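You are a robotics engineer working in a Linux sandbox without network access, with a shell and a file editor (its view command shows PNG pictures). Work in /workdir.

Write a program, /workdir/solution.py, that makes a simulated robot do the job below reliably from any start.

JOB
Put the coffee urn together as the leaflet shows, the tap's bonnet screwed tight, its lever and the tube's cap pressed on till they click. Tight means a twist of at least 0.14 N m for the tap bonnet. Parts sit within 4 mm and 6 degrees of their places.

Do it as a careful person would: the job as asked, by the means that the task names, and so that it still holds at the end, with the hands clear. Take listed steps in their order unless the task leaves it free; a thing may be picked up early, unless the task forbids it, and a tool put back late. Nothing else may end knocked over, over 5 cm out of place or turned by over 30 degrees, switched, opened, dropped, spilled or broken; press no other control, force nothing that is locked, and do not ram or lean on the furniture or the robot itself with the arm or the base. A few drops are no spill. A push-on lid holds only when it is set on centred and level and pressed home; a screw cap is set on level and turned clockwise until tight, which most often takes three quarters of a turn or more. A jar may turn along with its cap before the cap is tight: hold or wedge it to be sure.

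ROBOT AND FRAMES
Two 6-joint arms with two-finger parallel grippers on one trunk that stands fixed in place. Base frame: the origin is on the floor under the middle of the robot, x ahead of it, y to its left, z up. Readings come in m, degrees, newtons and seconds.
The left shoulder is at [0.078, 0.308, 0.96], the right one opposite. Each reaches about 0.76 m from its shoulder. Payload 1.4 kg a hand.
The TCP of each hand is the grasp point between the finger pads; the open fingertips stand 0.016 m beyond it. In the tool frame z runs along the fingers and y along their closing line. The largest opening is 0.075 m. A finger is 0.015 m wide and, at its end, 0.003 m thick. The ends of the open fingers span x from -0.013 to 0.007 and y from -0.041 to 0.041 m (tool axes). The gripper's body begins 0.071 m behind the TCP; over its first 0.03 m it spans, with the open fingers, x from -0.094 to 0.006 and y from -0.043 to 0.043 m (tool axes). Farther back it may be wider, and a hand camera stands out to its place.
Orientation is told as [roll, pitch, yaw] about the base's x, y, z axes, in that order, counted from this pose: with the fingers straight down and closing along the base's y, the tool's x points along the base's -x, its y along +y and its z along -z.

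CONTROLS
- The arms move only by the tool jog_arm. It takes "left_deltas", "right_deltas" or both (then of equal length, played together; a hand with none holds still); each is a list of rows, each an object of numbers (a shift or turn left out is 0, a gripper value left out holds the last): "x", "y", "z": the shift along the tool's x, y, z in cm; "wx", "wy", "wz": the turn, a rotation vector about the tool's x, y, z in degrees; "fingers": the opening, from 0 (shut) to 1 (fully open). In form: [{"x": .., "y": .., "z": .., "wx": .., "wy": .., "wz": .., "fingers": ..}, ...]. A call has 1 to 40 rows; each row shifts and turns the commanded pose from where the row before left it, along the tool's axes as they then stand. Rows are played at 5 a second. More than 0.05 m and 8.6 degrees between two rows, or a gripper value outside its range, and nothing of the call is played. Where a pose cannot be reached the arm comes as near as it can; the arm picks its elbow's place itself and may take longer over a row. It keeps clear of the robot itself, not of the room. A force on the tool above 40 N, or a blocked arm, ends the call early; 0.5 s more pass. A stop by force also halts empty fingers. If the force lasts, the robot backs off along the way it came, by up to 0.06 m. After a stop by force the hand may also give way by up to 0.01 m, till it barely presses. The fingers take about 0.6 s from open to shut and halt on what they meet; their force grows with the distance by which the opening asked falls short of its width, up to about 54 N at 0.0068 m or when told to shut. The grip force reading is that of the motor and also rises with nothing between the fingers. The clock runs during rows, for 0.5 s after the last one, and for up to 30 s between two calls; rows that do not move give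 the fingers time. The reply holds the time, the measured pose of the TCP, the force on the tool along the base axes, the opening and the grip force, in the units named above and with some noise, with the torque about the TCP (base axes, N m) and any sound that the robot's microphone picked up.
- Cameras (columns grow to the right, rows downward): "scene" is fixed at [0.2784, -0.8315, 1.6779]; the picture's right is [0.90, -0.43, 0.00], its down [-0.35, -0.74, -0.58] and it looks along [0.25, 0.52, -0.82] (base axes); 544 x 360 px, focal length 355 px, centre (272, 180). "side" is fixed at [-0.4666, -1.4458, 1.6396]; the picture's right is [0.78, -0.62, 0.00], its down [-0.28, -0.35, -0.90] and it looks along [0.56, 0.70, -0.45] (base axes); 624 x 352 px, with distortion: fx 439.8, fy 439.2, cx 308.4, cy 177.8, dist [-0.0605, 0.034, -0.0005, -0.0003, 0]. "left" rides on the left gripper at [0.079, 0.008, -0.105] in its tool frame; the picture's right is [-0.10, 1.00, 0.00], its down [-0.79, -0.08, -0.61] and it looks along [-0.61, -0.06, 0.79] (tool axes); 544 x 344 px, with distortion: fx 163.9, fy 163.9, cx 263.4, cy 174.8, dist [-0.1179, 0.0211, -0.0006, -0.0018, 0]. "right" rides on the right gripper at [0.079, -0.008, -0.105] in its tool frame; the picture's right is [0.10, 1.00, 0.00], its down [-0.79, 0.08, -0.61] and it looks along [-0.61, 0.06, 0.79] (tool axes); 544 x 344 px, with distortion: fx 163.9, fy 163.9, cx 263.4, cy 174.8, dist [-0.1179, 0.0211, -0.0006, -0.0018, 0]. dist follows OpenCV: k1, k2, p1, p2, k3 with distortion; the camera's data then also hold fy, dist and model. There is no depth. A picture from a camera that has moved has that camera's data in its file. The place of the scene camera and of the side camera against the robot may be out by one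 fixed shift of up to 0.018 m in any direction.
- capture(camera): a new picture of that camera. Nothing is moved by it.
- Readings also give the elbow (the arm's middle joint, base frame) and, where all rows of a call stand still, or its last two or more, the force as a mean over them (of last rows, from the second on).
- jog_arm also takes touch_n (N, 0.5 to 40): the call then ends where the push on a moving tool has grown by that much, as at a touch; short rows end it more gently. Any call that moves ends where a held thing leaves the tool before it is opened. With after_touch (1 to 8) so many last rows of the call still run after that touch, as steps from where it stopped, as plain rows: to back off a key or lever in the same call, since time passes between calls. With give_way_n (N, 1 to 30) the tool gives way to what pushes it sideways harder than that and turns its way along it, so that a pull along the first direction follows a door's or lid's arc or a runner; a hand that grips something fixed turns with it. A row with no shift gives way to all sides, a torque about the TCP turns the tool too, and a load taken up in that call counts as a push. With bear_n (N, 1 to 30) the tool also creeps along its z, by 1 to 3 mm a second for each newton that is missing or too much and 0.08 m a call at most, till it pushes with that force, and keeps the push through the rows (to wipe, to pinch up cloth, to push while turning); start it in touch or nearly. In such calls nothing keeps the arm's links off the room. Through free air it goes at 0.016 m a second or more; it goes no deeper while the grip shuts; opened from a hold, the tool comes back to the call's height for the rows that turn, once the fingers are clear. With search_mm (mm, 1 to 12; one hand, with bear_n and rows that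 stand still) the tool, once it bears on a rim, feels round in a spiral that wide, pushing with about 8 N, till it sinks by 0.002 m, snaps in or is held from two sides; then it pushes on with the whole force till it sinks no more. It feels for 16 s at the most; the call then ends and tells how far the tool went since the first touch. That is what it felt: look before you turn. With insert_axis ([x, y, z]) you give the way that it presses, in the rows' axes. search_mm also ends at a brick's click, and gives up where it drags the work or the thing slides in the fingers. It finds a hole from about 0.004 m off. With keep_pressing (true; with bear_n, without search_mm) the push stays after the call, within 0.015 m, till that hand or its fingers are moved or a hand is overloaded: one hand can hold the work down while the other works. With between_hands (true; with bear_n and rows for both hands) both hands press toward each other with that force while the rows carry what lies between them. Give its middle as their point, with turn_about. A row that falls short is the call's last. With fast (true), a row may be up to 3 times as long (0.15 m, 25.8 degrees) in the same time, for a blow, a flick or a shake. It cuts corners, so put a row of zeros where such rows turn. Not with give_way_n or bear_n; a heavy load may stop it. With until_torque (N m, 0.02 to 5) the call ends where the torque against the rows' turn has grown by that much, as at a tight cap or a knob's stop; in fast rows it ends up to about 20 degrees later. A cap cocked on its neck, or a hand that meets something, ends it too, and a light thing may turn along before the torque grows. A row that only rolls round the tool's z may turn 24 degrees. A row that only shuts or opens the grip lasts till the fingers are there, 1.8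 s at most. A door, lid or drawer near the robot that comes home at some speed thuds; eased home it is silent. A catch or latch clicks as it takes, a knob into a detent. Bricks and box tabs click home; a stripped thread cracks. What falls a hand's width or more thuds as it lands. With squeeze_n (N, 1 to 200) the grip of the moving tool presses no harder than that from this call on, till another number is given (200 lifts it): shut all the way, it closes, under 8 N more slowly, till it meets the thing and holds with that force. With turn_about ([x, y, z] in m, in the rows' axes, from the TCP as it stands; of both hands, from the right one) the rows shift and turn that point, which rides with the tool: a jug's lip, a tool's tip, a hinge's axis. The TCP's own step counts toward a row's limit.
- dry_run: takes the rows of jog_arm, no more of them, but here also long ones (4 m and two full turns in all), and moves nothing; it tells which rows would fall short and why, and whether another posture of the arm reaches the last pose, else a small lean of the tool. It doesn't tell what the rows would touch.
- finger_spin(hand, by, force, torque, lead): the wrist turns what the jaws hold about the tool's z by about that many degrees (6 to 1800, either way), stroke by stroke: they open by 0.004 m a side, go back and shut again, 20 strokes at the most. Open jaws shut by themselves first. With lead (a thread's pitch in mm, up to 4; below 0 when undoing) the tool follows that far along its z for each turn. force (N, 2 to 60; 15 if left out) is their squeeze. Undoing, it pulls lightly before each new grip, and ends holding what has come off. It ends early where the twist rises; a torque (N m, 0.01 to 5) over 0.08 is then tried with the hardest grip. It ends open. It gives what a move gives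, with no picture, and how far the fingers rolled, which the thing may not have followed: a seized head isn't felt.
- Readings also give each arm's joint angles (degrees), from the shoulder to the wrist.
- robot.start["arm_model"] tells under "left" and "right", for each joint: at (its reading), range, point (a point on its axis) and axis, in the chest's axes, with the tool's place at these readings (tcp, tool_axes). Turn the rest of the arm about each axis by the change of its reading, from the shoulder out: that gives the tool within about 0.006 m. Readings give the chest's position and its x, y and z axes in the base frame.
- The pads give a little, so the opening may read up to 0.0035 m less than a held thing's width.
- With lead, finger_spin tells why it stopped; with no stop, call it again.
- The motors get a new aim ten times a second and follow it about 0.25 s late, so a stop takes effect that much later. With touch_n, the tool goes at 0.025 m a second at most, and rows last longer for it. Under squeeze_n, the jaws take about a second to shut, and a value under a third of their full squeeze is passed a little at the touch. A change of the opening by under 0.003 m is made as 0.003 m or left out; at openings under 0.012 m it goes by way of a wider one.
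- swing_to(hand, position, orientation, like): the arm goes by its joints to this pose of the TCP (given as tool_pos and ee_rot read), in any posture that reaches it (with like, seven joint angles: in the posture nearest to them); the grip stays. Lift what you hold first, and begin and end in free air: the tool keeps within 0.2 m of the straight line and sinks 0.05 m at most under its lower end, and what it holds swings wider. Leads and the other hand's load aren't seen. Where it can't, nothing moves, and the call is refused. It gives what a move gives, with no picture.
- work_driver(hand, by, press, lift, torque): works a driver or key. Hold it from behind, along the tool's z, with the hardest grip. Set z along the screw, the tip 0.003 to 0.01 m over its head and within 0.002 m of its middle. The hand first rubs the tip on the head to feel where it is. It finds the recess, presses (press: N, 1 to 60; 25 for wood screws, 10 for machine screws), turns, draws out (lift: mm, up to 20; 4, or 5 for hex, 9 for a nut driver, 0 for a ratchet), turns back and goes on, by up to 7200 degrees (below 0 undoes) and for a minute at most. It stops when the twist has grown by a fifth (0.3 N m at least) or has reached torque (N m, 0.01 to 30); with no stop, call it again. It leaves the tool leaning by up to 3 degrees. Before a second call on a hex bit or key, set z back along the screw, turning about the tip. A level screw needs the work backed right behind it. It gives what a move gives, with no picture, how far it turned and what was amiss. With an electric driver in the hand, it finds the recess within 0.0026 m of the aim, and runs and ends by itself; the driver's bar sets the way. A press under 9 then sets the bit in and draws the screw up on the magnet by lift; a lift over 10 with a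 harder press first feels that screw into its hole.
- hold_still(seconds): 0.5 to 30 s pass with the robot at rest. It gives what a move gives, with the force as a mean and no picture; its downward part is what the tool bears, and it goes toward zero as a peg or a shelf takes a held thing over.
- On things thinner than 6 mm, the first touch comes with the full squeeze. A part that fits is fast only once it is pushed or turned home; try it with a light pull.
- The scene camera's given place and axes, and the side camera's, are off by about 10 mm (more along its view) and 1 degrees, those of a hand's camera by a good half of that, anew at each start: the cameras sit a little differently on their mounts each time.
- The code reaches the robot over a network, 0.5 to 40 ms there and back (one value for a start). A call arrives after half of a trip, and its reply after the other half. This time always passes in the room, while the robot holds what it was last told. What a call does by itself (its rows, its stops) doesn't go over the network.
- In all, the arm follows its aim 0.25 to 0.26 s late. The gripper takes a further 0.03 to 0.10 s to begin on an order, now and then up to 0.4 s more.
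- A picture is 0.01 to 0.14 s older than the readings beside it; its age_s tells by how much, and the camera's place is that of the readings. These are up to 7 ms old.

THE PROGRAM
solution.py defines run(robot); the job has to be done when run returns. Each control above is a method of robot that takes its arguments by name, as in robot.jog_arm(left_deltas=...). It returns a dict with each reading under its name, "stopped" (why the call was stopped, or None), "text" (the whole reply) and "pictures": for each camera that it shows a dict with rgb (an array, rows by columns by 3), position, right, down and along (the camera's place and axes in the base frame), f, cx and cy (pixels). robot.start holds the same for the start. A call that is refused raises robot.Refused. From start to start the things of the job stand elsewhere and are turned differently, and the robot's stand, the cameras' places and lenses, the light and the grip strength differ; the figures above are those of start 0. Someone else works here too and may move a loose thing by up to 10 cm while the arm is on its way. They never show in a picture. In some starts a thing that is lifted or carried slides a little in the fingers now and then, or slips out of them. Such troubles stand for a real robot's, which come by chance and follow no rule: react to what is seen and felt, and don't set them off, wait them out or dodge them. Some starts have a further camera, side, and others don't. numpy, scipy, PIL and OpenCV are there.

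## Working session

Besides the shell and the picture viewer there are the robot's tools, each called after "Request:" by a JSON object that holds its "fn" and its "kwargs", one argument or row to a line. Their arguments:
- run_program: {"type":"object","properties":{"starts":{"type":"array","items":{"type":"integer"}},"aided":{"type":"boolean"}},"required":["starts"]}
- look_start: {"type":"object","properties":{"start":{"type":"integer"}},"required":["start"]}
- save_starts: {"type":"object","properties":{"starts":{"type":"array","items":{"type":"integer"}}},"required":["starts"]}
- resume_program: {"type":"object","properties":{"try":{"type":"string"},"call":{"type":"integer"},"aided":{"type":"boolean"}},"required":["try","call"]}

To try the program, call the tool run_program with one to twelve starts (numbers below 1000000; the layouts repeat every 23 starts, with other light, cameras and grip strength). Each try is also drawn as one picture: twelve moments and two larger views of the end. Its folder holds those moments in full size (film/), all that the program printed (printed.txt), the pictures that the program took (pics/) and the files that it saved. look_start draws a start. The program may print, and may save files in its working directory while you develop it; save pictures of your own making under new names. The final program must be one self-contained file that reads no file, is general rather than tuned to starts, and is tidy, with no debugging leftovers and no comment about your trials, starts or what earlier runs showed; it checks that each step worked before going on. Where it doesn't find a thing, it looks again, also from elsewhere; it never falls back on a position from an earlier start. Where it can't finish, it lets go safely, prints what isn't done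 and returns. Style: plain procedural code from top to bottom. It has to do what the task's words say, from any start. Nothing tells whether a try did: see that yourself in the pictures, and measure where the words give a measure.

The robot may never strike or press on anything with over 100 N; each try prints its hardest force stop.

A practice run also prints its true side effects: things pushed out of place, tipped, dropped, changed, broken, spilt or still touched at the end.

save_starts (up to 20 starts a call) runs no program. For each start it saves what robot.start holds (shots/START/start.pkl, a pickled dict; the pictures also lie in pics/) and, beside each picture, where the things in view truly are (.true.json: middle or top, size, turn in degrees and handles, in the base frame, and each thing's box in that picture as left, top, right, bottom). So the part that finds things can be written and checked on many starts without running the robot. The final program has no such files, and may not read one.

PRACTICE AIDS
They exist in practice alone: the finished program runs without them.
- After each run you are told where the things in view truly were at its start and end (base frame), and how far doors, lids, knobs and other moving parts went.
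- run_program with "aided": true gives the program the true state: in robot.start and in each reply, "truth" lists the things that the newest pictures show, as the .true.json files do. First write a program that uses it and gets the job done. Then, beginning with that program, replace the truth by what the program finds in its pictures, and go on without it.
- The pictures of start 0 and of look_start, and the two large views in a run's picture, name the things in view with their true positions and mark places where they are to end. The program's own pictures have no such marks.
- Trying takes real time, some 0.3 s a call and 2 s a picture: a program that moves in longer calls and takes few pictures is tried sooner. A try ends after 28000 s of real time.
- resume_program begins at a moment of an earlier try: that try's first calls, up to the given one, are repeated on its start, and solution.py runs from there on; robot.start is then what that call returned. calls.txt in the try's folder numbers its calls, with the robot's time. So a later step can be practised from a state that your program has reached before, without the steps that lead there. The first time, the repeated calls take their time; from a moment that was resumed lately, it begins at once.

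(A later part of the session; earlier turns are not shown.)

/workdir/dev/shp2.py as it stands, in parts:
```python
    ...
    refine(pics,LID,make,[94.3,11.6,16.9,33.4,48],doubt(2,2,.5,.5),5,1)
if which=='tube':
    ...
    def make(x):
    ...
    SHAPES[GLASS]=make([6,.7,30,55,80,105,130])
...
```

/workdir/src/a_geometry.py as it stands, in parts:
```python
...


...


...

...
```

View /workdir/pics/a.png

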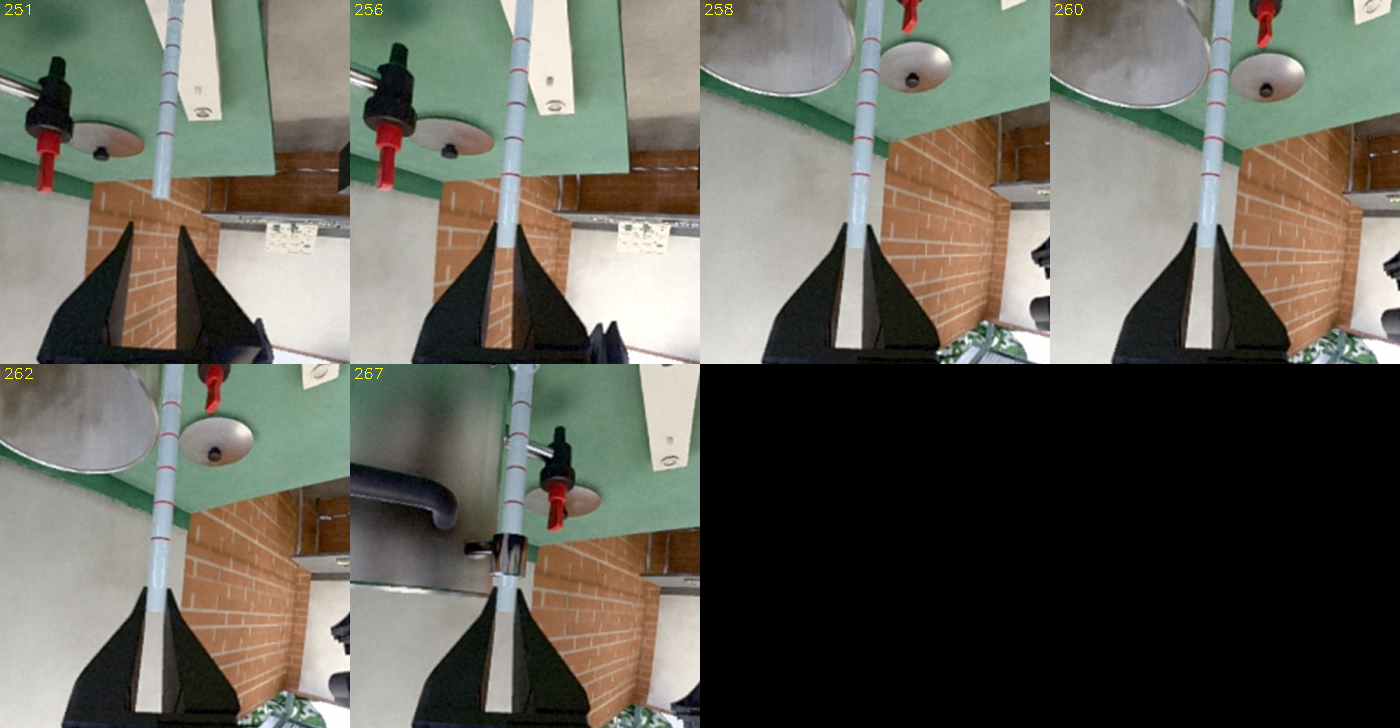

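```bash
cd /workdir && python3 - <<'EOF'
import re
s=open('dev/shp2.py').read()
i=s.index("if which=='tube':")
s=s[:i]+'''if which=='tube':
    pics=[p for p in gather(['028_start8','028_start11','018','028_start3'],GLASS,1,0.2) if p['held'].get(p['cam'])==GLASS or length(carry(p['E'],np.array([[0,0,.175]]))[0])<0.2]; print(len(pics))
    def make(x):
        return [tube(x[0],0,175,sides=BLUE,top=BLUE,bottom=BLUE)]+[tube(x[0],z-x[1],z+x[1],band=RED) for z in x[2:]]
    for p in pics:
        enter(p); pose=p['E']; eye=inverse(pose)[:3,3]; z=np.arange(0,175,.25)/1000; d=unit(eye*[1,1,0])*.006
        c=colours(p['fine'],project(p,carry(pose,d+z[:,None]*UP))); r=c[:,0]-c[:,1]; r=r-np.median(r)
        pk=[k/4 for k in range(2,698) if r[k]>12 and r[k]==r[max(0,k-24):k+24].max()]; print(p['id'],p['held'].get(p['cam'])==GLASS,pk)
'''
open('dev/shp2.py','w').write(s)
EOF
python3 dev/shp2.py tube
```

```text
148
('/028_start8', 22) False []
('/028_start8', 32) False []
('/028_start8', 34) False []
('/028_start8', 42) False [10.5, 44.5, 67.0, 88.5, 111.0, 133.25]
('/028_start8', 44) False [44.25]
('/028_start8', 49) False [45.5]
('/028_start8', 51) False []
('/028_start8', 53) False []
('/028_start8', 55) False []
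('/028_start8', 58) False [132.0]
('/028_start8', 77) False [110.5, 132.5]
('/028_start8', 79) False [132.5]
('/028_start8', 81) False [109.5, 131.75]
('/028_start8', 84) False [109.25, 131.25]
('/028_start8', 94) False [66.25, 88.25]
('/028_start8', 96) False []
('/028_start8', 120) False []
('/028_start8', 122) False []
('/028_start8', 127) False []
('/028_start8', 129) False [6.75, 67.0, 111.0, 132.75]
('/028_start8', 131) False [43.25, 87.5, 109.75, 131.75]
('/028_start8', 133) False [7.5, 43.5, 65.5, 87.75, 109.75, 131.75]
('/028_start8', 136) False [1.75, 42.0, 64.5, 87.0, 109.0, 131.5]
('/028_start8', 219) False [44.5]
('/028_start8', 224) False [24.5]
('/028_start8', 226) False []
('/028_start8', 228) False []
('/028_start8', 230) False []
('/028_start8', 234) False [132.25]
('/028_start8', 251) False [0.5, 0.75, 1.0, 1.25, 1.5, 1.75, 2.0, 2.25, 2.5, 2.75, 3.0, 3.25, 3.5, 3.75, 4.0, 4.25, 4.5, 4.75, 5.0, 5.25, 5.5, 5.75, 6.0, 6.25, 6.5, 6.75, 7.0, 7.25, 7.5, 7.75, 8.0, 8.25, 8.5, 8.75, 9.0, 9.25, 9.5, 9.75, 10.0, 10.25, 10.5, 10.75, 11.0, 11.25, 11.5, 11.75, 12.0, 12.25, 12.5, 12.75, 13.0, 13.25, 13.5, 13.75, 14.0, 14.25, 14.5, 14.75, 15.0, 15.25, 15.5, 15.75, 16.0, 16.25, 16.5, 16.75, 17.0, 17.25, 17.5, 17.75, 18.0, 18.25, 18.5, 18.75, 19.0, 19.25, 19.5, 19.75, 20.0, 20.25, 20.5, 20.75, 21.0, 21.25, 21.5, 21.75, 22.0, 22.25, 22.5, 22.75, 23.0, 23.25, 23.5, 23.75, 24.0, 24.25, 24.5, 24.75, 25.0, 25.25, 25.5, 25.75, 26.0, 26.25, 26.5, 26.75, 27.0, 27.25, 27.5, 27.75, 28.0, 28.25, 28.5, 28.75, 29.0, 45.5, 89.25, 111.0, 132.25]
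('/028_start8', 256) True [0.5, 0.75, 1.0, 1.25, 1.5, 1.75, 2.0, 2.25, 2.5, 2.75, 3.0, 3.25, 3.5, 3.75, 4.0, 4.25, 4.5, 4.75, 5.0, 5.25, 5.5, 5.75, 6.0, 6.25, 6.5, 6.75, 7.0, 7.25, 7.5, 7.75, 8.0, 8.25, 8.5, 8.75, 9.0, 9.25, 9.5, 9.75, 10.0, 10.25, 10.5, 10.75, 11.0, 11.25, 11.5, 11.75, 12.0, 12.25, 12.5, 12.75, 13.0, 13.25, 13.5, 13.75, 14.0, 14.25, 14.5, 14.75, 15.0, 15.25, 15.5, 15.75, 16.0, 16.25, 45.0, 66.5, 88.5, 110.0, 132.0]
('/028_start8', 258) True [0.5, 0.75, 1.0, 1.25, 1.5, 1.75, 2.0, 2.25, 2.5, 2.75, 3.0, 3.25, 3.5, 3.75, 4.0, 4.25, 4.5, 4.75, 5.0, 5.25, 5.5, 5.75, 6.0, 6.25, 6.5, 6.75, 7.0, 7.25, 7.5, 7.75, 8.0, 8.25, 8.5, 8.75, 9.0, 9.25, 9.5, 9.75, 10.0, 10.25, 10.5, 10.75, 11.0, 11.25, 11.5, 11.75, 12.0, 12.25, 12.5, 12.75, 13.0, 13.25, 13.5, 13.75, 14.0, 14.25, 14.5, 14.75, 15.0, 15.25, 15.5, 44.5, 66.0, 88.25, 110.0, 131.75]
('/028_start8', 260) True [0.5, 0.75, 1.0, 1.25, 1.5, 1.75, 2.0, 2.25, 2.5, 2.75, 3.0, 3.25, 3.5, 3.75, 4.0, 4.25, 4.5, 4.75, 5.0, 5.25, 5.5, 5.75, 6.0, 6.25, 6.5, 6.75, 7.0, 7.25, 7.5, 7.75, 8.0, 8.25, 8.5, 8.75, 9.0, 9.25, 9.5, 9.75, 10.0, 10.25, 10.5, 10.75, 11.0, 11.25, 11.5, 11.75, 12.0, 12.25, 12.5, 12.75, 13.0, 13.25, 13.5, 13.75, 14.0, 14.25, 14.5, 14.75, 15.0, 15.25, 15.5, 44.5, 66.0, 88.25, 110.0, 131.75]
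('/028_start8', 262) True [0.5, 0.75, 1.0, 1.25, 1.5, 1.75, 2.0, 2.25, 2.5, 2.75, 3.0, 3.25, 3.5, 3.75, 4.0, 4.25, 4.5, 4.75, 5.0, 5.25, 5.5, 5.75, 6.0, 6.25, 6.5, 6.75, 7.0, 7.25, 7.5, 7.75, 8.0, 8.25, 8.5, 8.75, 9.0, 9.25, 9.5, 9.75, 10.0, 10.25, 10.5, 10.75, 11.0, 11.25, 11.5, 11.75, 12.0, 12.25, 12.5, 12.75, 13.0, 13.25, 13.5, 13.75, 14.0, 14.25, 14.5, 14.75, 15.0, 15.25, 44.5, 66.0, 88.25, 110.0, 131.75]
('/028_start8', 267) True [0.5, 0.75, 1.0, 1.25, 1.5, 1.75, 2.0, 2.25, 2.5, 2.75, 3.0, 3.25, 3.5, 3.75, 4.0, 4.25, 4.5, 4.75, 5.0, 5.25, 5.5, 5.75, 6.0, 6.25, 6.5, 6.75, 7.0, 7.25, 7.5, 7.75, 8.0, 8.25, 8.5, 8.75, 9.0, 9.25, 9.5, 9.75, 10.0, 10.25, 10.5, 10.75, 11.0, 11.25, 11.5, 11.75, 12.0, 12.25, 12.5, 12.75, 13.0, 13.25, 13.5, 13.75, 14.0, 14.25, 14.5, 14.75, 15.0, 15.25, 44.25, 66.0, 88.0, 110.0, 148.25]
('/028_start8', 286) False [111.25, 141.25]
('/028_start8', 288) False [0.5, 0.75, 1.0, 1.25, 1.5, 1.75, 2.0, 2.25, 2.5, 2.75, 3.0, 3.25, 3.5, 3.75, 4.0, 4.25, 4.5, 4.75, 5.0, 5.25, 5.5, 5.75, 6.0, 6.25, 6.5, 6.75, 7.0, 7.25, 7.5, 7.75, 8.0, 8.25, 8.5, 8.75, 9.0, 9.25, 9.5, 9.75, 10.0, 10.25, 10.5, 10.75, 11.0, 11.25, 11.5, 11.75, 12.0, 12.25, 12.5, 12.75, 13.0, 13.25, 13.5, 13.75, 14.0, 14.25, 14.5, 14.75, 15.0, 15.25, 15.5, 15.75, 16.0, 16.25, 16.5, 16.75, 17.0, 17.25, 17.5, 17.75, 18.0, 18.25, 18.5, 18.75, 19.0, 19.25, 19.5, 19.75, 111.0, 142.0]
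('/028_start8', 290) False [0.5, 0.75, 1.0, 1.25, 1.5, 1.75, 2.0, 2.25, 2.5, 2.75, 3.0, 3.25, 3.5, 3.75, 4.0, 4.25, 4.5, 4.75, 5.0, 5.25, 5.5, 5.75, 6.0, 6.25, 6.5, 6.75, 7.0, 7.25, 7.5, 7.75, 8.0, 8.25, 8.5, 8.75, 9.0, 9.25, 9.5, 9.75, 10.0, 10.25, 10.5, 10.75, 11.0, 11.25, 11.5, 11.75, 12.0, 12.25, 12.5, 12.75, 13.0, 13.25, 13.5, 13.75, 14.0, 14.25, 14.5, 14.75, 15.0, 15.25, 15.5, 15.75, 16.0, 16.25, 16.5, 140.5, 158.25]
('/028_start8', 293) False [67.5, 145.0, 157.75, 167.0]
('/028_start8', 318) False [68.0, 89.25, 132.75]
('/028_start8', 320) False [46.25, 68.0]
('/028_start8', 322) False [45.25, 66.75, 88.25, 132.0]
('/028_start8', 325) False [152.75]
('/028_start8', 345) False [131.5]
('/028_start8', 347) False [111.75, 133.5]
('/028_start8', 349) False [134.25]
('/028_start8', 353) False [45.0, 67.0]
('/028_start8', 374) False [116.25, 137.25]
('/028_start8', 376) False [133.75]
('/028_start8', 378) False [111.0, 133.0]
('/028_start8', 382) False [109.5, 131.25]
('/028_start8', 384) False [114.0, 135.25]
('/028_start8', 386) False [133.5]
('/028_start8', 388) False [111.75, 133.75]
('/028_start8', 391) False [110.0, 131.75]
('/028_start8', 411) False []
('/028_start8', 413) False []
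('/028_start8', 415) False []
('/028_start8', 418) False []
('028_start11', 259) False [0.5, 0.75, 1.0, 1.25, 1.5, 1.75, 2.0, 2.25, 2.5, 2.75, 3.0, 3.25, 3.5, 3.75, 4.0, 4.25, 4.5, 4.75, 5.0, 5.25, 5.5, 5.75, 6.0, 6.25, 6.5, 6.75, 7.0, 7.25, 7.5, 7.75, 8.0, 8.25, 8.5, 8.75, 9.0, 9.25, 9.5, 9.75, 10.0, 10.25, 10.5, 10.75, 11.0, 11.25, 11.5, 11.75, 12.0, 12.25, 12.5, 12.75, 13.0, 13.25, 13.5, 13.75, 14.0, 14.25, 14.5, 14.75, 15.0, 15.25, 15.5, 15.75, 16.0, 16.25, 16.5, 16.75, 17.0, 17.25, 17.5, 17.75, 18.0, 18.25, 18.5, 18.75, 19.0, 19.25, 19.5, 19.75, 20.0, 20.25, 20.5, 20.75, 21.0, 21.25, 21.5, 21.75, 22.0, 22.25, 22.5, 22.75, 23.0, 23.25, 23.5, 23.75, 44.25, 66.5, 87.5, 110.25, 132.0]
('028_start11', 264) True [0.5, 0.75, 1.0, 1.25, 1.5, 1.75, 2.0, 2.25, 2.5, 2.75, 3.0, 3.25, 3.5, 3.75, 4.0, 4.25, 4.5, 4.75, 5.0, 5.25, 5.5, 5.75, 6.0, 6.25, 6.5, 6.75, 7.0, 7.25, 7.5, 7.75, 8.0, 8.25, 8.5, 8.75, 9.0, 9.25, 44.5, 66.75, 88.75]
('028_start11', 266) True [0.5, 0.75, 1.0, 1.25, 1.5, 1.75, 2.0, 2.25, 2.5, 2.75, 3.0, 3.25, 3.5, 3.75, 4.0, 4.25, 4.5, 4.75, 5.0, 5.25, 5.5, 5.75, 6.0, 6.25, 6.5, 6.75, 7.0, 7.25, 7.5, 7.75, 8.0, 8.25, 44.5, 66.25, 88.0, 110.25, 132.0]
('028_start11', 268) True [0.5, 0.75, 1.0, 1.25, 1.5, 1.75, 2.0, 2.25, 2.5, 2.75, 3.0, 3.25, 3.5, 3.75, 4.0, 4.25, 4.5, 4.75, 5.0, 5.25, 5.5, 5.75, 6.0, 6.25, 6.5, 6.75, 7.0, 7.25, 7.5, 7.75, 8.0, 8.25, 43.5, 66.0, 88.0, 110.25, 132.0]
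('028_start11', 270) True [0.5, 0.75, 1.0, 1.25, 1.5, 1.75, 2.0, 2.25, 2.5, 2.75, 3.0, 3.25, 3.5, 3.75, 4.0, 4.25, 4.5, 4.75, 5.0, 5.25, 5.5, 5.75, 6.0, 6.25, 6.5, 6.75, 7.0, 7.25, 7.5, 7.75, 8.0, 43.25, 66.0, 87.75, 110.0, 132.0]
('028_start11', 274) True [0.5, 0.75, 1.0, 1.25, 1.5, 1.75, 2.0, 2.25, 2.5, 2.75, 3.0, 3.25, 3.5, 3.75, 4.0, 4.25, 4.5, 4.75, 5.0, 5.25, 5.5, 5.75, 6.0, 6.25, 6.5, 6.75, 7.0, 7.25, 7.5, 7.75, 43.0, 65.0, 87.5, 109.25, 134.5, 147.25]
('028_start11', 294) False [110.25, 141.75]
('028_start11', 296) False [44.0, 87.5, 144.75]
('028_start11', 298) False [44.0, 87.0, 110.25, 139.5, 148.75]
('028_start11', 301) False [44.75, 88.5, 110.75, 141.0, 152.25]
('028_start11', 356) False []
('028_start11', 358) False []
('028_start11', 360) False []
('028_start11', 363) False [132.25, 143.0]
('028_start11', 382) False []
('028_start11', 384) False []
('028_start11', 386) False []
('028_start11', 389) False [138.75]
('028_start11', 408) False []
('028_start11', 410) False []
('028_start11', 412) False []
('028_start11', 415) False []
('028_start11', 435) False [147.25]
('028_start11', 437) False []
('028_start11', 439) False []
('028_start11', 442) False [152.0]
('018_start18', 193) False [0.5, 0.75, 1.0, 1.25, 1.5, 1.75, 2.0, 2.25, 2.5, 2.75, 3.0, 3.25, 3.5, 3.75, 4.0, 4.25, 4.5, 4.75, 5.0, 5.25, 5.5, 5.75, 6.0, 6.25, 6.5, 6.75, 7.0, 7.25, 7.5, 7.75, 8.0, 8.25, 8.5, 8.75, 9.0, 9.25, 9.5, 9.75, 10.0, 10.25, 10.5, 10.75, 11.0, 11.25, 11.5, 11.75, 12.0, 12.25, 12.5, 12.75, 13.0, 13.25, 13.5, 13.75, 14.0, 14.25, 14.5, 14.75, 15.0, 15.25, 15.5, 15.75, 16.0, 16.25, 16.5, 16.75, 17.0, 17.25, 17.5, 17.75, 18.0, 18.25, 18.5, 18.75, 19.0, 19.25, 19.5, 19.75, 20.0, 20.25, 20.5, 20.75, 21.0, 21.25, 21.5, 21.75, 22.0, 22.25, 22.5, 22.75, 23.0, 23.25, 23.5, 23.75, 24.0, 24.25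, 24.5, 24.75, 25.0, 25.25, 25.5, 25.75, 26.0, 26.25, 26.5, 26.75, 27.0, 27.25, 27.5, 27.75, 28.0, 28.25, 28.5, 28.75, 29.0, 29.25, 29.5, 29.75, 30.0, 30.25, 30.5, 30.75, 31.0, 31.25, 31.5, 31.75, 32.0, 32.25, 32.5, 32.75, 33.0, 33.25, 33.5, 33.75, 34.0, 34.25, 34.5, 34.75, 35.0, 35.25, 35.5, 35.75, 36.0, 36.25, 36.5, 36.75, 37.0, 37.25, 37.5, 37.75, 38.0, 38.25, 38.5, 38.75, 39.0, 39.25, 39.5, 39.75, 40.0, 40.25, 40.5, 40.75, 41.0, 41.25, 41.5, 41.75, 42.0, 42.25, 42.5, 42.75, 43.0, 43.25, 43.5, 43.75, 44.0, 44.25, 44.5, 44.75, 45.0, 45.25, 45.5, 45.75, 46.0, 46.25, 46.5, 46.75, 47.0, 47.25, 47.5, 47.75, 48.0, 48.25, 48.5, 48.75, 49.0, 49.25, 49.5, 49.75, 50.0, 50.25, 50.5, 50.75, 51.0, 51.25, 51.5, 51.75, 52.0, 52.25, 52.5, 52.75, 53.0, 53.25, 53.5, 53.75, 54.0, 54.25, 54.5, 54.75, 55.0, 55.25, 55.5, 55.75, 56.0, 56.25, 56.5, 56.75, 57.0, 57.25, 57.5, 57.75, 58.0, 58.25, 58.5, 58.75, 59.0, 59.25, 59.5, 59.75, 60.0, 60.25, 60.5, 60.75, 61.0, 61.25, 61.5, 61.75, 62.0, 62.25, 62.5, 62.75, 63.0, 63.25, 63.5, 63.75, 64.0, 64.25, 64.5, 64.75, 65.0, 65.25, 65.5, 65.75, 66.0, 66.25, 66.5, 66.75, 67.0, 67.25, 67.5, 67.75, 68.0, 87.0, 109.0, 130.75]
('018_start18', 197) True [0.5, 0.75, 1.0, 1.25, 1.5, 1.75, 2.0, 2.25, 2.5, 2.75, 3.0, 3.25, 3.5, 3.75, 4.0, 4.25, 4.5, 4.75, 5.0, 5.25, 5.5, 5.75, 6.0, 6.25, 6.5, 6.75, 7.0, 7.25, 7.5, 7.75, 8.0, 8.25, 8.5, 8.75, 9.0, 9.25, 9.5, 9.75, 10.0, 10.25, 10.5, 10.75, 11.0, 11.25, 11.5, 11.75, 12.0, 12.25, 12.5, 12.75, 13.0, 13.25, 13.5, 13.75, 14.0, 14.25, 14.5, 14.75, 15.0, 15.25, 15.5, 15.75, 16.0, 16.25, 16.5, 16.75, 17.0, 17.25, 17.5, 17.75, 18.0, 18.25, 18.5, 18.75, 19.0, 19.25, 19.5, 19.75, 20.0, 20.25, 20.5, 20.75, 21.0, 21.25, 21.5, 21.75, 22.0, 22.25, 22.5, 22.75, 23.0, 23.25, 23.5, 23.75, 24.0, 24.25, 24.5, 24.75, 25.0, 25.25, 25.5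, 25.75, 26.0, 26.25, 26.5, 26.75, 27.0, 27.25, 27.5, 27.75, 28.0, 28.25, 28.5, 28.75, 29.0, 29.25, 29.5, 29.75, 30.0, 30.25, 30.5, 30.75, 31.0, 31.25, 31.5, 31.75, 32.0, 32.25, 32.5, 32.75, 33.0, 33.25, 33.5, 33.75, 34.0, 34.25, 34.5, 34.75, 35.0, 35.25, 35.5, 35.75, 36.0, 36.25, 36.5, 36.75, 37.0, 37.25, 37.5, 37.75, 38.0, 38.25, 38.5, 38.75, 39.0, 39.25, 39.5, 39.75, 40.0, 40.25, 40.5, 40.75, 41.0, 41.25, 41.5, 41.75, 42.0, 42.25, 42.5, 42.75, 43.0, 43.25, 43.5, 43.75, 44.0, 44.25, 44.5, 44.75, 45.0, 45.25, 45.5, 45.75, 46.0, 46.25, 46.5, 46.75, 47.0, 47.25, 47.5, 47.75, 48.0, 48.25, 65.5, 87.5, 109.5, 131.75]
('018_start18', 199) True [0.5, 0.75, 1.0, 1.25, 1.5, 1.75, 2.0, 2.25, 2.5, 2.75, 3.0, 3.25, 3.5, 3.75, 4.0, 4.25, 4.5, 4.75, 5.0, 5.25, 5.5, 5.75, 6.0, 6.25, 6.5, 6.75, 7.0, 7.25, 7.5, 7.75, 8.0, 8.25, 8.5, 8.75, 9.0, 9.25, 9.5, 9.75, 10.0, 10.25, 10.5, 10.75, 11.0, 11.25, 11.5, 11.75, 12.0, 12.25, 12.5, 12.75, 13.0, 13.25, 13.5, 13.75, 14.0, 14.25, 14.5, 14.75, 15.0, 15.25, 15.5, 15.75, 16.0, 16.25, 16.5, 16.75, 17.0, 17.25, 17.5, 17.75, 18.0, 18.25, 18.5, 18.75, 19.0, 19.25, 19.5, 19.75, 20.0, 20.25, 20.5, 20.75, 21.0, 21.25, 21.5, 21.75, 22.0, 22.25, 22.5, 22.75, 23.0, 23.25, 23.5, 23.75, 24.0, 24.25, 24.5, 24.75, 25.0, 25.25, 25.5, 25.75, 26.0, 26.25, 26.5, 26.75, 27.0, 27.25, 27.5, 27.75, 28.0, 28.25, 28.5, 28.75, 29.0, 29.25, 29.5, 29.75, 30.0, 30.25, 30.5, 30.75, 31.0, 31.25, 31.5, 31.75, 32.0, 32.25, 32.5, 32.75, 33.0, 33.25, 33.5, 33.75, 34.0, 34.25, 34.5, 34.75, 35.0, 35.25, 35.5, 35.75, 36.0, 36.25, 36.5, 36.75, 37.0, 37.25, 37.5, 37.75, 38.0, 38.25, 38.5, 38.75, 39.0, 39.25, 39.5, 39.75, 40.0, 40.25, 40.5, 40.75, 41.0, 41.25, 41.5, 41.75, 42.0, 42.25, 42.5, 42.75, 43.0, 43.25, 43.5, 43.75, 44.0, 44.25, 44.5, 44.75, 45.0, 45.25, 45.5, 45.75, 46.0, 46.25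, 46.5, 46.75, 47.0, 47.25, 47.5, 47.75, 48.0, 48.25, 65.25, 87.5, 109.5, 131.75]
('018_start18', 203) True [0.5, 0.75, 1.0, 1.25, 1.5, 1.75, 2.0, 2.25, 2.5, 2.75, 3.0, 3.25, 3.5, 3.75, 4.0, 4.25, 4.5, 4.75, 5.0, 5.25, 5.5, 5.75, 6.0, 6.25, 6.5, 6.75, 7.0, 7.25, 7.5, 7.75, 8.0, 8.25, 8.5, 8.75, 9.0, 9.25, 9.5, 9.75, 10.0, 10.25, 10.5, 10.75, 11.0, 11.25, 11.5, 11.75, 12.0, 12.25, 12.5, 12.75, 13.0, 13.25, 13.5, 13.75, 14.0, 14.25, 14.5, 14.75, 15.0, 15.25, 15.5, 15.75, 16.0, 16.25, 16.5, 16.75, 17.0, 17.25, 17.5, 17.75, 18.0, 18.25, 18.5, 18.75, 19.0, 19.25, 19.5, 19.75, 20.0, 20.25, 20.5, 20.75, 21.0, 21.25, 21.5, 21.75, 22.0, 22.25, 22.5, 22.75, 23.0, 23.25, 23.5, 23.75, 24.0, 24.25, 24.5, 24.75, 25.0, 25.25, 25.5, 25.75, 26.0, 26.25, 26.5, 26.75, 27.0, 27.25, 27.5, 27.75, 28.0, 28.25, 28.5, 28.75, 29.0, 29.25, 29.5, 29.75, 30.0, 30.25, 30.5, 30.75, 31.0, 31.25, 31.5, 31.75, 32.0, 32.25, 32.5, 32.75, 33.0, 33.25, 33.5, 33.75, 34.0, 34.25, 34.5, 34.75, 35.0, 35.25, 35.5, 35.75, 36.0, 36.25, 36.5, 36.75, 37.0, 37.25, 37.5, 37.75, 38.0, 38.25, 38.5, 38.75, 39.0, 39.25, 39.5, 39.75, 40.0, 40.25, 40.5, 40.75, 41.0, 41.25, 41.5, 41.75, 42.0, 42.25, 42.5, 42.75, 43.0, 43.25, 43.5, 43.75, 44.0, 44.25, 44.5, 44.75, 45.0, 45.25, 45.5, 45.75, 46.0, 46.25, 46.5, 46.75, 47.0, 47.25, 47.5, 47.75, 48.0, 48.25, 65.25, 87.25, 109.25, 131.75]
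('018_start18', 205) True [0.5, 0.75, 1.0, 1.25, 1.5, 1.75, 2.0, 2.25, 2.5, 2.75, 3.0, 3.25, 3.5, 3.75, 4.0, 4.25, 4.5, 4.75, 5.0, 5.25, 5.5, 5.75, 6.0, 6.25, 6.5, 6.75, 7.0, 7.25, 7.5, 7.75, 8.0, 8.25, 8.5, 8.75, 9.0, 9.25, 9.5, 9.75, 10.0, 10.25, 10.5, 10.75, 11.0, 11.25, 11.5, 11.75, 12.0, 12.25, 12.5, 12.75, 13.0, 13.25, 13.5, 13.75, 14.0, 14.25, 14.5, 14.75, 15.0, 15.25, 15.5, 15.75, 16.0, 16.25, 16.5, 16.75, 17.0, 17.25, 17.5, 17.75, 18.0, 18.25, 18.5, 18.75, 19.0, 19.25, 19.5, 19.75, 20.0, 20.25, 20.5, 20.75, 21.0, 21.25, 21.5, 21.75, 22.0, 22.25, 22.5, 22.75, 23.0, 23.25, 23.5, 23.75, 24.0, 24.25, 24.5, 24.75, 25.0, 25.25, 25.5, 25.75, 26.0, 26.25, 26.5, 26.75, 27.0, 27.25, 27.5, 27.75, 28.0, 28.25, 28.5, 28.75, 29.0, 29.25, 29.5, 29.75, 30.0, 30.25, 30.5, 30.75, 31.0, 31.25, 31.5, 31.75, 32.0, 32.25, 32.5, 32.75, 33.0, 33.25, 33.5, 33.75, 34.0, 34.25, 34.5, 34.75, 35.0, 35.25, 35.5, 35.75, 36.0, 36.25, 36.5, 36.75, 37.0, 37.25, 37.5, 37.75, 38.0, 38.25, 38.5, 38.75, 39.0, 39.25, 39.5, 39.75, 40.0, 40.25, 40.5, 40.75, 41.0, 41.25, 41.5, 41.75, 42.0, 42.25, 42.5, 42.75, 43.0, 43.25, 43.5, 43.75, 44.0, 44.25, 44.5, 44.75, 45.0, 45.25, 45.5, 45.75, 46.0, 46.25, 46.5, 46.75, 47.0, 47.25, 47.5, 47.75, 48.0, 65.25, 87.25, 109.25, 131.75]
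< truncated lines 92-93 >
...75, 24.0, 24.25, 24.5, 24.75, 25.0, 25.25, 25.5, 25.75, 26.0, 26.25, 26.5, 26.75, 27.0, 27.25, 27.5, 27.75, 28.0, 28.25, 28.5, 28.75, 29.0, 29.25, 29.5, 29.75, 30.0, 30.25, 30.5, 30.75, 31.0, 31.25, 31.5, 31.75, 32.0, 32.25, 32.5, 32.75, 33.0, 33.25, 33.5, 33.75, 34.0, 34.25, 34.5, 34.75, 35.0, 35.25, 35.5, 35.75, 36.0, 36.25, 36.5, 36.75, 37.0, 37.25, 37.5, 37.75, 38.0, 38.25, 38.5, 38.75, 39.0, 39.25, 39.5, 39.75, 40.0, 40.25, 40.5, 40.75, 41.0, 41.25, 41.5, 41.75, 42.0, 42.25, 42.5, 42.75, 43.0, 43.25, 43.5, 43.75, 44.0, 44.25, 44.5, 44.75, 45.0, 45.25, 45.5, 45.75, 46.0, 46.25, 46.5, 46.75, 47.0, 47.25, 47.5, 47.75, 64.75, 87.0, 109.25, 131.5]
('018_start18', 211) True [0.5, 0.75, 1.0, 1.25, 1.5, 1.75, 2.0, 2.25, 2.5, 2.75, 3.0, 3.25, 3.5, 3.75, 4.0, 4.25, 4.5, 4.75, 5.0, 5.25, 5.5, 5.75, 6.0, 6.25, 6.5, 6.75, 7.0, 7.25, 7.5, 7.75, 8.0, 8.25, 8.5, 8.75, 9.0, 9.25, 9.5, 9.75, 10.0, 10.25, 10.5, 10.75, 11.0, 11.25, 11.5, 11.75, 12.0, 12.25, 12.5, 12.75, 13.0, 13.25, 13.5, 13.75, 14.0, 14.25, 14.5, 14.75, 15.0, 15.25, 15.5, 15.75, 16.0, 16.25, 16.5, 16.75, 17.0, 17.25, 17.5, 17.75, 18.0, 18.25, 18.5, 18.75, 19.0, 19.25, 19.5, 19.75, 20.0, 20.25, 20.5, 20.75, 21.0, 21.25, 21.5, 21.75, 22.0, 22.25, 22.5, 22.75, 23.0, 23.25, 23.5, 23.75, 24.0, 24.25, 24.5, 24.75, 25.0, 25.25, 25.5, 25.75, 26.0, 26.25, 26.5, 26.75, 27.0, 27.25, 27.5, 27.75, 28.0, 28.25, 28.5, 28.75, 29.0, 29.25, 29.5, 29.75, 30.0, 30.25, 30.5, 30.75, 31.0, 31.25, 31.5, 31.75, 32.0, 32.25, 32.5, 32.75, 33.0, 33.25, 33.5, 33.75, 34.0, 34.25, 34.5, 34.75, 35.0, 35.25, 35.5, 35.75, 36.0, 36.25, 36.5, 36.75, 37.0, 37.25, 37.5, 37.75, 38.0, 38.25, 38.5, 38.75, 39.0, 39.25, 39.5, 39.75, 40.0, 40.25, 40.5, 40.75, 41.0, 41.25, 41.5, 41.75, 42.0, 42.25, 42.5, 42.75, 43.0, 43.25, 43.5, 43.75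, 44.0, 44.25, 44.5, 44.75, 45.0, 45.25, 45.5, 45.75, 46.0, 46.25, 46.5, 46.75, 47.0, 47.25, 47.5, 47.75, 65.5, 109.0, 131.5]
('018_start18', 213) True [0.5, 0.75, 1.0, 1.25, 1.5, 1.75, 2.0, 2.25, 2.5, 2.75, 3.0, 3.25, 3.5, 3.75, 4.0, 4.25, 4.5, 4.75, 5.0, 5.25, 5.5, 5.75, 6.0, 6.25, 6.5, 6.75, 7.0, 7.25, 7.5, 7.75, 8.0, 8.25, 8.5, 8.75, 9.0, 9.25, 9.5, 9.75, 10.0, 10.25, 10.5, 10.75, 11.0, 11.25, 11.5, 11.75, 12.0, 12.25, 12.5, 12.75, 13.0, 13.25, 13.5, 13.75, 14.0, 14.25, 14.5, 14.75, 15.0, 15.25, 15.5, 15.75, 16.0, 16.25, 16.5, 16.75, 17.0, 17.25, 17.5, 17.75, 18.0, 18.25, 18.5, 18.75, 19.0, 19.25, 19.5, 19.75, 20.0, 20.25, 20.5, 20.75, 21.0, 21.25, 21.5, 21.75, 22.0, 22.25, 22.5, 22.75, 23.0, 23.25, 23.5, 23.75, 24.0, 24.25, 24.5, 24.75, 25.0, 25.25, 25.5, 25.75, 26.0, 26.25, 26.5, 26.75, 27.0, 27.25, 27.5, 27.75, 28.0, 28.25, 28.5, 28.75, 29.0, 29.25, 29.5, 29.75, 30.0, 30.25, 30.5, 30.75, 31.0, 31.25, 31.5, 31.75, 32.0, 32.25, 32.5, 32.75, 33.0, 33.25, 33.5, 33.75, 34.0, 34.25, 34.5, 34.75, 35.0, 35.25, 35.5, 35.75, 36.0, 36.25, 36.5, 36.75, 37.0, 37.25, 37.5, 37.75, 38.0, 38.25, 38.5, 38.75, 39.0, 39.25, 39.5, 39.75, 40.0, 40.25, 40.5, 40.75, 41.0, 41.25, 41.5, 41.75, 42.0, 42.25, 42.5, 42.75, 43.0, 43.25, 43.5, 43.75, 44.0, 44.25, 44.5, 44.75, 45.0, 45.25, 45.5, 45.75, 46.0, 46.25, 46.5, 46.75, 47.0, 47.25, 47.5, 47.75, 64.75, 87.0, 109.0, 121.25, 137.25]
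('018_start18', 215) True [0.5, 0.75, 1.0, 1.25, 1.5, 1.75, 2.0, 2.25, 2.5, 2.75, 3.0, 3.25, 3.5, 3.75, 4.0, 4.25, 4.5, 4.75, 5.0, 5.25, 5.5, 5.75, 6.0, 6.25, 6.5, 6.75, 7.0, 7.25, 7.5, 7.75, 8.0, 8.25, 8.5, 8.75, 9.0, 9.25, 9.5, 9.75, 10.0, 10.25, 10.5, 10.75, 11.0, 11.25, 11.5, 11.75, 12.0, 12.25, 12.5, 12.75, 13.0, 13.25, 13.5, 13.75, 14.0, 14.25, 14.5, 14.75, 15.0, 15.25, 15.5, 15.75, 16.0, 16.25, 16.5, 16.75, 17.0, 17.25, 17.5, 17.75, 18.0, 18.25, 18.5, 18.75, 19.0, 19.25, 19.5, 19.75, 20.0, 20.25, 20.5, 20.75, 21.0, 21.25, 21.5, 21.75, 22.0, 22.25, 22.5, 22.75, 23.0, 23.25, 23.5, 23.75, 24.0, 24.25, 24.5, 24.75, 25.0, 25.25, 25.5, 25.75, 26.0, 26.25, 26.5, 26.75, 27.0, 27.25, 27.5, 27.75, 28.0, 28.25, 28.5, 28.75, 29.0, 29.25, 29.5, 29.75, 30.0, 30.25, 30.5, 30.75, 31.0, 31.25, 31.5, 31.75, 32.0, 32.25, 32.5, 32.75, 33.0, 33.25, 33.5, 33.75, 34.0, 34.25, 34.5, 34.75, 35.0, 35.25, 35.5, 35.75, 36.0, 36.25, 36.5, 36.75, 37.0, 37.25, 37.5, 37.75, 38.0, 38.25, 38.5, 38.75, 39.0, 39.25, 39.5, 39.75, 40.0, 40.25, 40.5, 40.75, 41.0, 41.25, 41.5, 41.75, 42.0, 42.25, 42.5, 42.75, 43.0, 43.25, 43.5, 43.75, 44.0, 44.25, 44.5, 44.75, 45.0, 45.25, 45.5, 45.75, 46.0, 46.25, 46.5, 46.75, 47.0, 47.25, 47.5, 64.5, 86.75, 109.0, 131.0, 142.25]
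('018_start18', 218) False [76.25, 98.5, 121.0]
('/028_start3', 21) False []
('/028_start3', 23) False []
('/028_start3', 52) False []
('/028_start3', 54) False []
('/028_start3', 56) False []
('/028_start3', 60) False []
('/028_start3', 79) False []
('/028_start3', 81) False []
('/028_start3', 83) False []
('/028_start3', 87) False []
('/028_start3', 184) False [108.75, 131.25]
('/028_start3', 186) False [88.5, 110.5, 132.0]
('/028_start3', 188) False [87.75, 109.75, 131.5]
('/028_start3', 192) False [88.25, 110.0, 131.75]
('/028_start3', 211) False [0.5, 0.75, 1.0, 1.25, 1.5, 1.75, 2.0, 2.25, 2.5, 2.75, 3.0, 3.25, 3.5, 3.75, 4.0, 4.25, 4.5, 4.75, 5.0, 5.25, 5.5, 5.75, 6.0, 6.25, 6.5, 6.75, 7.0, 7.25, 7.5, 7.75, 8.0, 8.25, 8.5, 8.75, 9.0, 9.25, 9.5, 9.75, 10.0, 10.25, 10.5, 10.75, 11.0, 11.25, 11.5, 11.75, 12.0, 12.25, 12.5, 12.75, 13.0, 13.25, 13.5, 13.75, 14.0, 14.25, 14.5, 14.75, 15.0, 15.25, 15.5, 15.75, 16.0, 16.25, 16.5, 16.75, 17.0, 17.25, 17.5, 17.75, 18.0, 18.25, 18.5, 18.75, 19.0, 19.25, 19.5, 19.75, 20.0, 20.25, 20.5, 20.75, 21.0, 21.25, 21.5, 21.75, 22.0, 22.25, 22.5, 22.75, 44.5, 65.75, 88.0, 110.0, 131.5]
('/028_start3', 216) True [0.5, 0.75, 1.0, 1.25, 1.5, 1.75, 2.0, 2.25, 2.5, 2.75, 3.0, 3.25, 3.5, 3.75, 44.5, 66.25, 88.5, 110.25, 132.0]
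('/028_start3', 218) True [0.5, 0.75, 1.0, 1.25, 1.5, 1.75, 2.0, 2.25, 2.5, 2.75, 3.0, 3.25, 3.5, 3.75, 4.0, 4.25, 4.5, 45.0, 66.75, 89.0, 110.25, 131.75]
('/028_start3', 220) True [0.5, 0.75, 1.0, 1.25, 1.5, 1.75, 2.0, 2.25, 2.5, 2.75, 3.0, 3.25, 3.5, 3.75, 4.0, 4.25, 4.5, 45.0, 66.75, 89.0, 110.25, 131.75]
('/028_start3', 222) True [0.5, 0.75, 1.0, 1.25, 1.5, 1.75, 2.0, 2.25, 2.5, 2.75, 3.0, 3.25, 3.5, 3.75, 4.0, 4.25, 4.5, 45.0, 66.5, 88.75, 110.25, 131.75]
('/028_start3', 227) True [0.5, 0.75, 1.0, 1.25, 1.5, 1.75, 2.0, 2.25, 2.5, 2.75, 3.0, 3.25, 3.5, 3.75, 4.0, 4.25, 4.5, 4.75, 21.0, 52.0, 81.5, 107.5, 132.5]
('/028_start3', 229) True [0.5, 0.75, 1.0, 1.25, 1.5, 1.75, 2.0, 2.25, 2.5, 2.75, 3.0, 3.25, 3.5, 3.75, 4.0, 4.25, 4.5, 4.75, 5.0, 5.25, 5.5, 5.75, 6.0, 6.25, 6.5, 6.75, 7.0, 7.25, 7.5, 7.75, 8.0, 8.25, 8.5, 8.75, 9.0, 9.25, 9.5, 9.75, 10.0, 10.25, 10.5, 10.75, 11.0, 11.25, 11.5, 11.75, 12.0, 12.25, 12.5, 12.75, 13.0, 13.25, 13.5, 13.75, 14.0, 14.25, 14.5, 14.75, 15.0, 15.25, 15.5, 15.75, 16.0, 16.25, 16.5, 16.75, 17.0, 17.25, 17.5, 17.75, 18.0, 18.25, 18.5, 18.75, 19.0, 19.25, 19.5, 19.75, 20.0, 20.25, 20.5, 20.75, 21.0, 21.25, 21.5, 21.75, 22.0, 22.25, 22.5, 22.75, 23.0, 35.75, 61.0, 86.25, 109.5, 132.75]
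('/028_start3', 231) True [0.5, 0.75, 1.0, 1.25, 1.5, 1.75, 2.0, 2.25, 2.5, 2.75, 3.0, 3.25, 3.5, 3.75, 4.0, 4.25, 4.5, 4.75, 5.0, 5.25, 5.5, 5.75, 6.0, 6.25, 6.5, 6.75, 7.0, 7.25, 7.5, 7.75, 8.0, 8.25, 8.5, 8.75, 9.0, 9.25, 9.5, 9.75, 10.0, 10.25, 10.5, 10.75, 11.0, 11.25, 11.5, 11.75, 12.0, 12.25, 12.5, 12.75, 13.0, 13.25, 13.5, 13.75, 14.0, 14.25, 14.5, 14.75, 15.0, 15.25, 15.5, 15.75, 16.0, 16.25, 16.5, 16.75, 17.0, 17.25, 17.5, 17.75, 18.0, 18.25, 18.5, 18.75, 19.0, 19.25, 19.5, 19.75, 20.0, 20.25, 20.5, 20.75, 21.0, 21.25, 21.5, 21.75, 22.0, 22.25, 22.5, 22.75, 23.0, 23.25, 23.5, 23.75, 24.0, 24.25, 24.5, 24.75, 25.0, 25.25, 25.5, 25.75, 26.0, 38.0, 62.25, 86.5, 109.5, 132.5]
('/028_start3', 233) True [0.5, 0.75, 1.0, 1.25, 1.5, 1.75, 2.0, 2.25, 2.5, 2.75, 3.0, 3.25, 3.5, 3.75, 4.0, 4.25, 4.5, 4.75, 5.0, 5.25, 5.5, 5.75, 6.0, 6.25, 6.5, 6.75, 7.0, 7.25, 7.5, 7.75, 8.0, 8.25, 8.5, 8.75, 9.0, 9.25, 9.5, 9.75, 10.0, 10.25, 10.5, 10.75, 11.0, 11.25, 11.5, 11.75, 12.0, 12.25, 12.5, 12.75, 13.0, 13.25, 13.5, 13.75, 14.0, 14.25, 14.5, 14.75, 15.0, 15.25, 15.5, 15.75, 16.0, 16.25, 16.5, 16.75, 17.0, 17.25, 17.5, 17.75, 18.0, 18.25, 18.5, 18.75, 19.0, 19.25, 19.5, 19.75, 20.0, 20.25, 20.5, 20.75, 21.0, 21.25, 21.5, 21.75, 22.0, 22.25, 22.5, 22.75, 23.0, 23.25, 23.5, 23.75, 24.0, 24.25, 24.5, 24.75, 25.0, 25.25, 25.5, 25.75, 26.0, 26.25, 26.5, 26.75, 38.5, 62.5, 86.5, 109.25, 132.25]
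('/028_start3', 237) True [0.5, 0.75, 1.0, 1.25, 1.5, 1.75, 2.0, 2.25, 2.5, 2.75, 3.0, 3.25, 3.5, 3.75, 4.0, 4.25, 4.5, 4.75, 5.0, 5.25, 5.5, 5.75, 6.0, 6.25, 6.5, 6.75, 7.0, 7.25, 7.5, 7.75, 8.0, 8.25, 8.5, 8.75, 9.0, 9.25, 9.5, 9.75, 10.0, 10.25, 10.5, 10.75, 11.0, 11.25, 11.5, 11.75, 12.0, 12.25, 12.5, 12.75, 13.0, 13.25, 13.5, 13.75, 14.0, 14.25, 14.5, 14.75, 15.0, 15.25, 15.5, 15.75, 16.0, 16.25, 16.5, 16.75, 17.0, 17.25, 17.5, 17.75, 18.0, 18.25, 18.5, 18.75, 19.0, 19.25, 19.5, 19.75, 20.0, 20.25, 20.5, 20.75, 21.0, 21.25, 21.5, 21.75, 22.0, 22.25, 22.5, 22.75, 23.0, 23.25, 23.5, 23.75, 24.0, 24.25, 24.5, 24.75, 25.0, 25.25, 25.5, 25.75, 26.0, 26.25, 26.5, 26.75, 27.0, 27.25, 52.5, 84.25, 111.5, 136.0]
('/028_start3', 239) True [0.5, 0.75, 1.0, 1.25, 1.5, 1.75, 2.0, 2.25, 2.5, 2.75, 3.0, 3.25, 3.5, 3.75, 4.0, 4.25, 4.5, 4.75, 5.0, 5.25, 5.5, 5.75, 6.0, 6.25, 6.5, 6.75, 7.0, 7.25, 7.5, 7.75, 8.0, 8.25, 8.5, 8.75, 9.0, 9.25, 9.5, 9.75, 10.0, 10.25, 10.5, 10.75, 11.0, 11.25, 11.5, 11.75, 12.0, 12.25, 12.5, 12.75, 13.0, 13.25, 13.5, 13.75, 14.0, 14.25, 14.5, 14.75, 15.0, 15.25, 15.5, 15.75, 16.0, 16.25, 16.5, 16.75, 17.0, 17.25, 17.5, 17.75, 18.0, 18.25, 18.5, 18.75, 19.0, 19.25, 19.5, 19.75, 20.0, 20.25, 20.5, 20.75, 21.0, 21.25, 21.5, 21.75, 22.0, 22.25, 22.5, 22.75, 23.0, 23.25, 23.5, 23.75, 24.0, 24.25, 24.5, 24.75, 25.0, 25.25, 25.5, 25.75, 26.0, 26.25, 26.5, 26.75, 27.0, 27.25, 27.5, 27.75, 28.0, 28.25, 28.5, 28.75, 29.0, 29.25, 29.5, 29.75, 30.0, 30.25, 30.5, 30.75, 31.0, 31.25, 31.5, 31.75, 32.0, 32.25, 32.5, 32.75, 33.0, 33.25, 33.5, 33.75, 34.0, 34.25, 34.5, 34.75, 35.0, 35.25, 35.5, 35.75, 36.0, 36.25, 36.5, 36.75, 37.0, 37.25, 37.5, 37.75, 38.0, 38.25, 38.5, 38.75, 39.0, 39.25, 39.5, 39.75, 60.5, 88.25, 113.25, 136.75]
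('/028_start3', 241) True [0.5, 0.75, 1.0, 1.25, 1.5, 1.75, 2.0, 2.25, 2.5, 2.75, 3.0, 3.25, 3.5, 3.75, 4.0, 4.25, 4.5, 4.75, 5.0, 5.25, 5.5, 5.75, 6.0, 6.25, 6.5, 6.75, 7.0, 7.25, 7.5, 7.75, 8.0, 8.25, 8.5, 8.75, 9.0, 9.25, 9.5, 9.75, 10.0, 10.25, 10.5, 10.75, 11.0, 11.25, 11.5, 11.75, 12.0, 12.25, 12.5, 12.75, 13.0, 13.25, 13.5, 13.75, 14.0, 14.25, 14.5, 14.75, 15.0, 15.25, 15.5, 15.75, 16.0, 16.25, 16.5, 16.75, 17.0, 17.25, 17.5, 17.75, 18.0, 18.25, 18.5, 18.75, 19.0, 19.25, 19.5, 19.75, 20.0, 20.25, 20.5, 20.75, 21.0, 21.25, 21.5, 21.75, 22.0, 22.25, 22.5, 22.75, 23.0, 23.25, 23.5, 23.75, 24.0, 24.25, 24.5, 24.75, 25.0, 25.25, 25.5, 25.75, 26.0, 26.25, 26.5, 26.75, 27.0, 27.25, 27.5, 27.75, 28.0, 28.25, 28.5, 28.75, 29.0, 29.25, 29.5, 29.75, 30.0, 30.25, 30.5, 30.75, 31.0, 31.25, 31.5, 31.75, 32.0, 32.25, 32.5, 32.75, 33.0, 33.25, 33.5, 33.75, 34.0, 34.25, 34.5, 34.75, 35.0, 35.25, 35.5, 35.75, 36.0, 36.25, 36.5, 36.75, 37.0, 37.25, 37.5, 37.75, 38.0, 38.25, 38.5, 38.75, 39.0, 39.25, 39.5, 39.75, 40.0, 40.25, 40.5, 40.75, 41.0, 41.25, 41.5, 41.75, 42.0, 42.25, 42.5, 42.75, 43.0, 43.25, 43.5, 43.75, 44.0, 63.25, 89.25, 113.5, 136.75]
('/028_start3', 243) True [0.5, 0.75, 1.0, 1.25, 1.5, 1.75, 2.0, 2.25, 2.5, 2.75, 3.0, 3.25, 3.5, 3.75, 4.0, 4.25, 4.5, 4.75, 5.0, 5.25, 5.5, 5.75, 6.0, 6.25, 6.5, 6.75, 7.0, 7.25, 7.5, 7.75, 8.0, 8.25, 8.5, 8.75, 9.0, 9.25, 9.5, 9.75, 10.0, 10.25, 10.5, 10.75, 11.0, 11.25, 11.5, 11.75, 12.0, 12.25, 12.5, 12.75, 13.0, 13.25, 13.5, 13.75, 14.0, 14.25, 14.5, 14.75, 15.0, 15.25, 15.5, 15.75, 16.0, 16.25, 16.5, 16.75, 17.0, 17.25, 17.5, 17.75, 18.0, 18.25, 18.5, 18.75, 19.0, 19.25, 19.5, 19.75, 20.0, 20.25, 20.5, 20.75, 21.0, 21.25, 21.5, 21.75, 22.0, 22.25, 22.5, 22.75, 23.0, 23.25, 23.5, 23.75, 24.0, 24.25, 24.5, 24.75, 25.0, 25.25, 25.5, 25.75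, 26.0, 26.25, 26.5, 26.75, 27.0, 27.25, 27.5, 27.75, 28.0, 28.25, 28.5, 28.75, 29.0, 29.25, 29.5, 29.75, 30.0, 30.25, 30.5, 30.75, 31.0, 31.25, 31.5, 31.75, 32.0, 32.25, 32.5, 32.75, 33.0, 33.25, 33.5, 33.75, 34.0, 34.25, 34.5, 34.75, 35.0, 35.25, 35.5, 35.75, 36.0, 36.25, 36.5, 36.75, 37.0, 37.25, 37.5, 37.75, 38.0, 38.25, 38.5, 38.75, 39.0, 39.25, 39.5, 39.75, 40.0, 40.25, 40.5, 40.75, 41.0, 41.25, 41.5, 41.75, 42.0, 42.25, 42.5, 42.75, 43.0, 43.25, 43.5, 43.75, 44.0, 44.25, 44.5, 44.75, 45.0, 45.25, 45.5, 45.75, 46.0, 64.5, 89.75, 113.25, 136.5]
('/028_start3', 250) True [0.5, 0.75, 1.0, 1.25, 1.5, 1.75, 2.0, 2.25, 2.5, 2.75, 3.0, 3.25, 3.5, 3.75, 4.0, 4.25, 4.5, 4.75, 5.0, 5.25, 5.5, 5.75, 6.0, 6.25, 6.5, 6.75, 7.0, 7.25, 7.5, 7.75, 8.0, 8.25, 8.5, 8.75, 9.0, 9.25, 9.5, 9.75, 10.0, 10.25, 10.5, 10.75, 11.0, 11.25, 11.5, 11.75, 12.0, 12.25, 12.5, 12.75, 13.0, 13.25, 13.5, 13.75, 14.0, 14.25, 14.5, 14.75, 15.0, 15.25, 15.5, 15.75, 16.0, 16.25, 16.5, 16.75, 17.0, 17.25, 17.5, 17.75, 18.0, 18.25, 18.5, 18.75, 19.0, 19.25, 19.5, 19.75, 20.0, 20.25, 20.5, 20.75, 21.0, 21.25, 21.5, 21.75, 22.0, 22.25, 22.5, 22.75, 23.0, 23.25, 23.5, 23.75, 24.0, 24.25, 24.5, 24.75, 25.0, 25.25, 25.5, 25.75, 26.0, 26.25, 26.5, 26.75, 27.0, 27.25, 27.5, 27.75, 28.0, 28.25, 28.5, 28.75, 29.0, 29.25, 29.5, 29.75, 30.0, 30.25, 30.5, 30.75, 31.0, 31.25, 31.5, 31.75, 32.0, 32.25, 32.5, 32.75, 33.0, 33.25, 33.5, 33.75, 34.0, 34.25, 34.5, 34.75, 35.0, 35.25, 35.5, 35.75, 36.0, 36.25, 36.5, 36.75, 37.0, 37.25, 37.5, 37.75, 38.0, 38.25, 38.5, 38.75, 39.0, 39.25, 39.5, 39.75, 40.0, 40.25, 40.5, 40.75, 41.0, 41.25, 41.5, 41.75, 42.0, 42.25, 42.5, 42.75, 43.0, 43.25, 43.5, 43.75, 44.0, 44.25, 44.5, 44.75, 45.0, 45.25, 45.5, 45.75, 46.0, 46.25, 46.5, 46.75, 47.0, 89.25, 122.5, 144.25, 159.0]
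('/028_start3', 269) False [7.25, 158.5, 172.0]
('/028_start3', 271) False [10.5, 159.5, 169.5]
('/028_start3', 273) False [12.5, 158.75, 169.75]
('/028_start3', 277) False [6.75, 162.5]
('/028_start3', 286) False [9.5, 159.25, 169.75]
('/028_start3', 288) False [9.25, 158.5, 168.75]
('/028_start3', 290) False [9.25, 157.5, 173.75]
('/028_start3', 294) False [8.0, 162.75]
('/028_start3', 303) False [11.25, 159.25, 169.25]
('/028_start3', 305) False [10.5, 160.5, 170.0]
('/028_start3', 307) False [12.75, 168.25]
('/028_start3', 312) False [18.5, 164.5, 172.5]
('/028_start3', 321) False [10.5, 159.0, 169.75]
('/028_start3', 323) False [7.75, 159.25, 168.5]
('/028_start3', 325) False [10.75, 159.0, 169.0]
('/028_start3', 329) False [8.25, 163.25]
('/028_start3', 338) False [16.0, 159.75, 169.25]
('/028_start3', 340) False [10.5, 159.25, 169.75]
('/028_start3', 342) False [10.0, 168.75]
('/028_start3', 346) False [8.25, 31.0, 163.0]
('/028_start3', 355) False [9.5, 21.25, 159.0, 168.5]
('/028_start3', 357) False [10.75, 159.75, 172.25]
('/028_start3', 359) False [8.25, 158.0, 168.25]
('/028_start3', 363) False [8.75, 22.5, 163.25]
```

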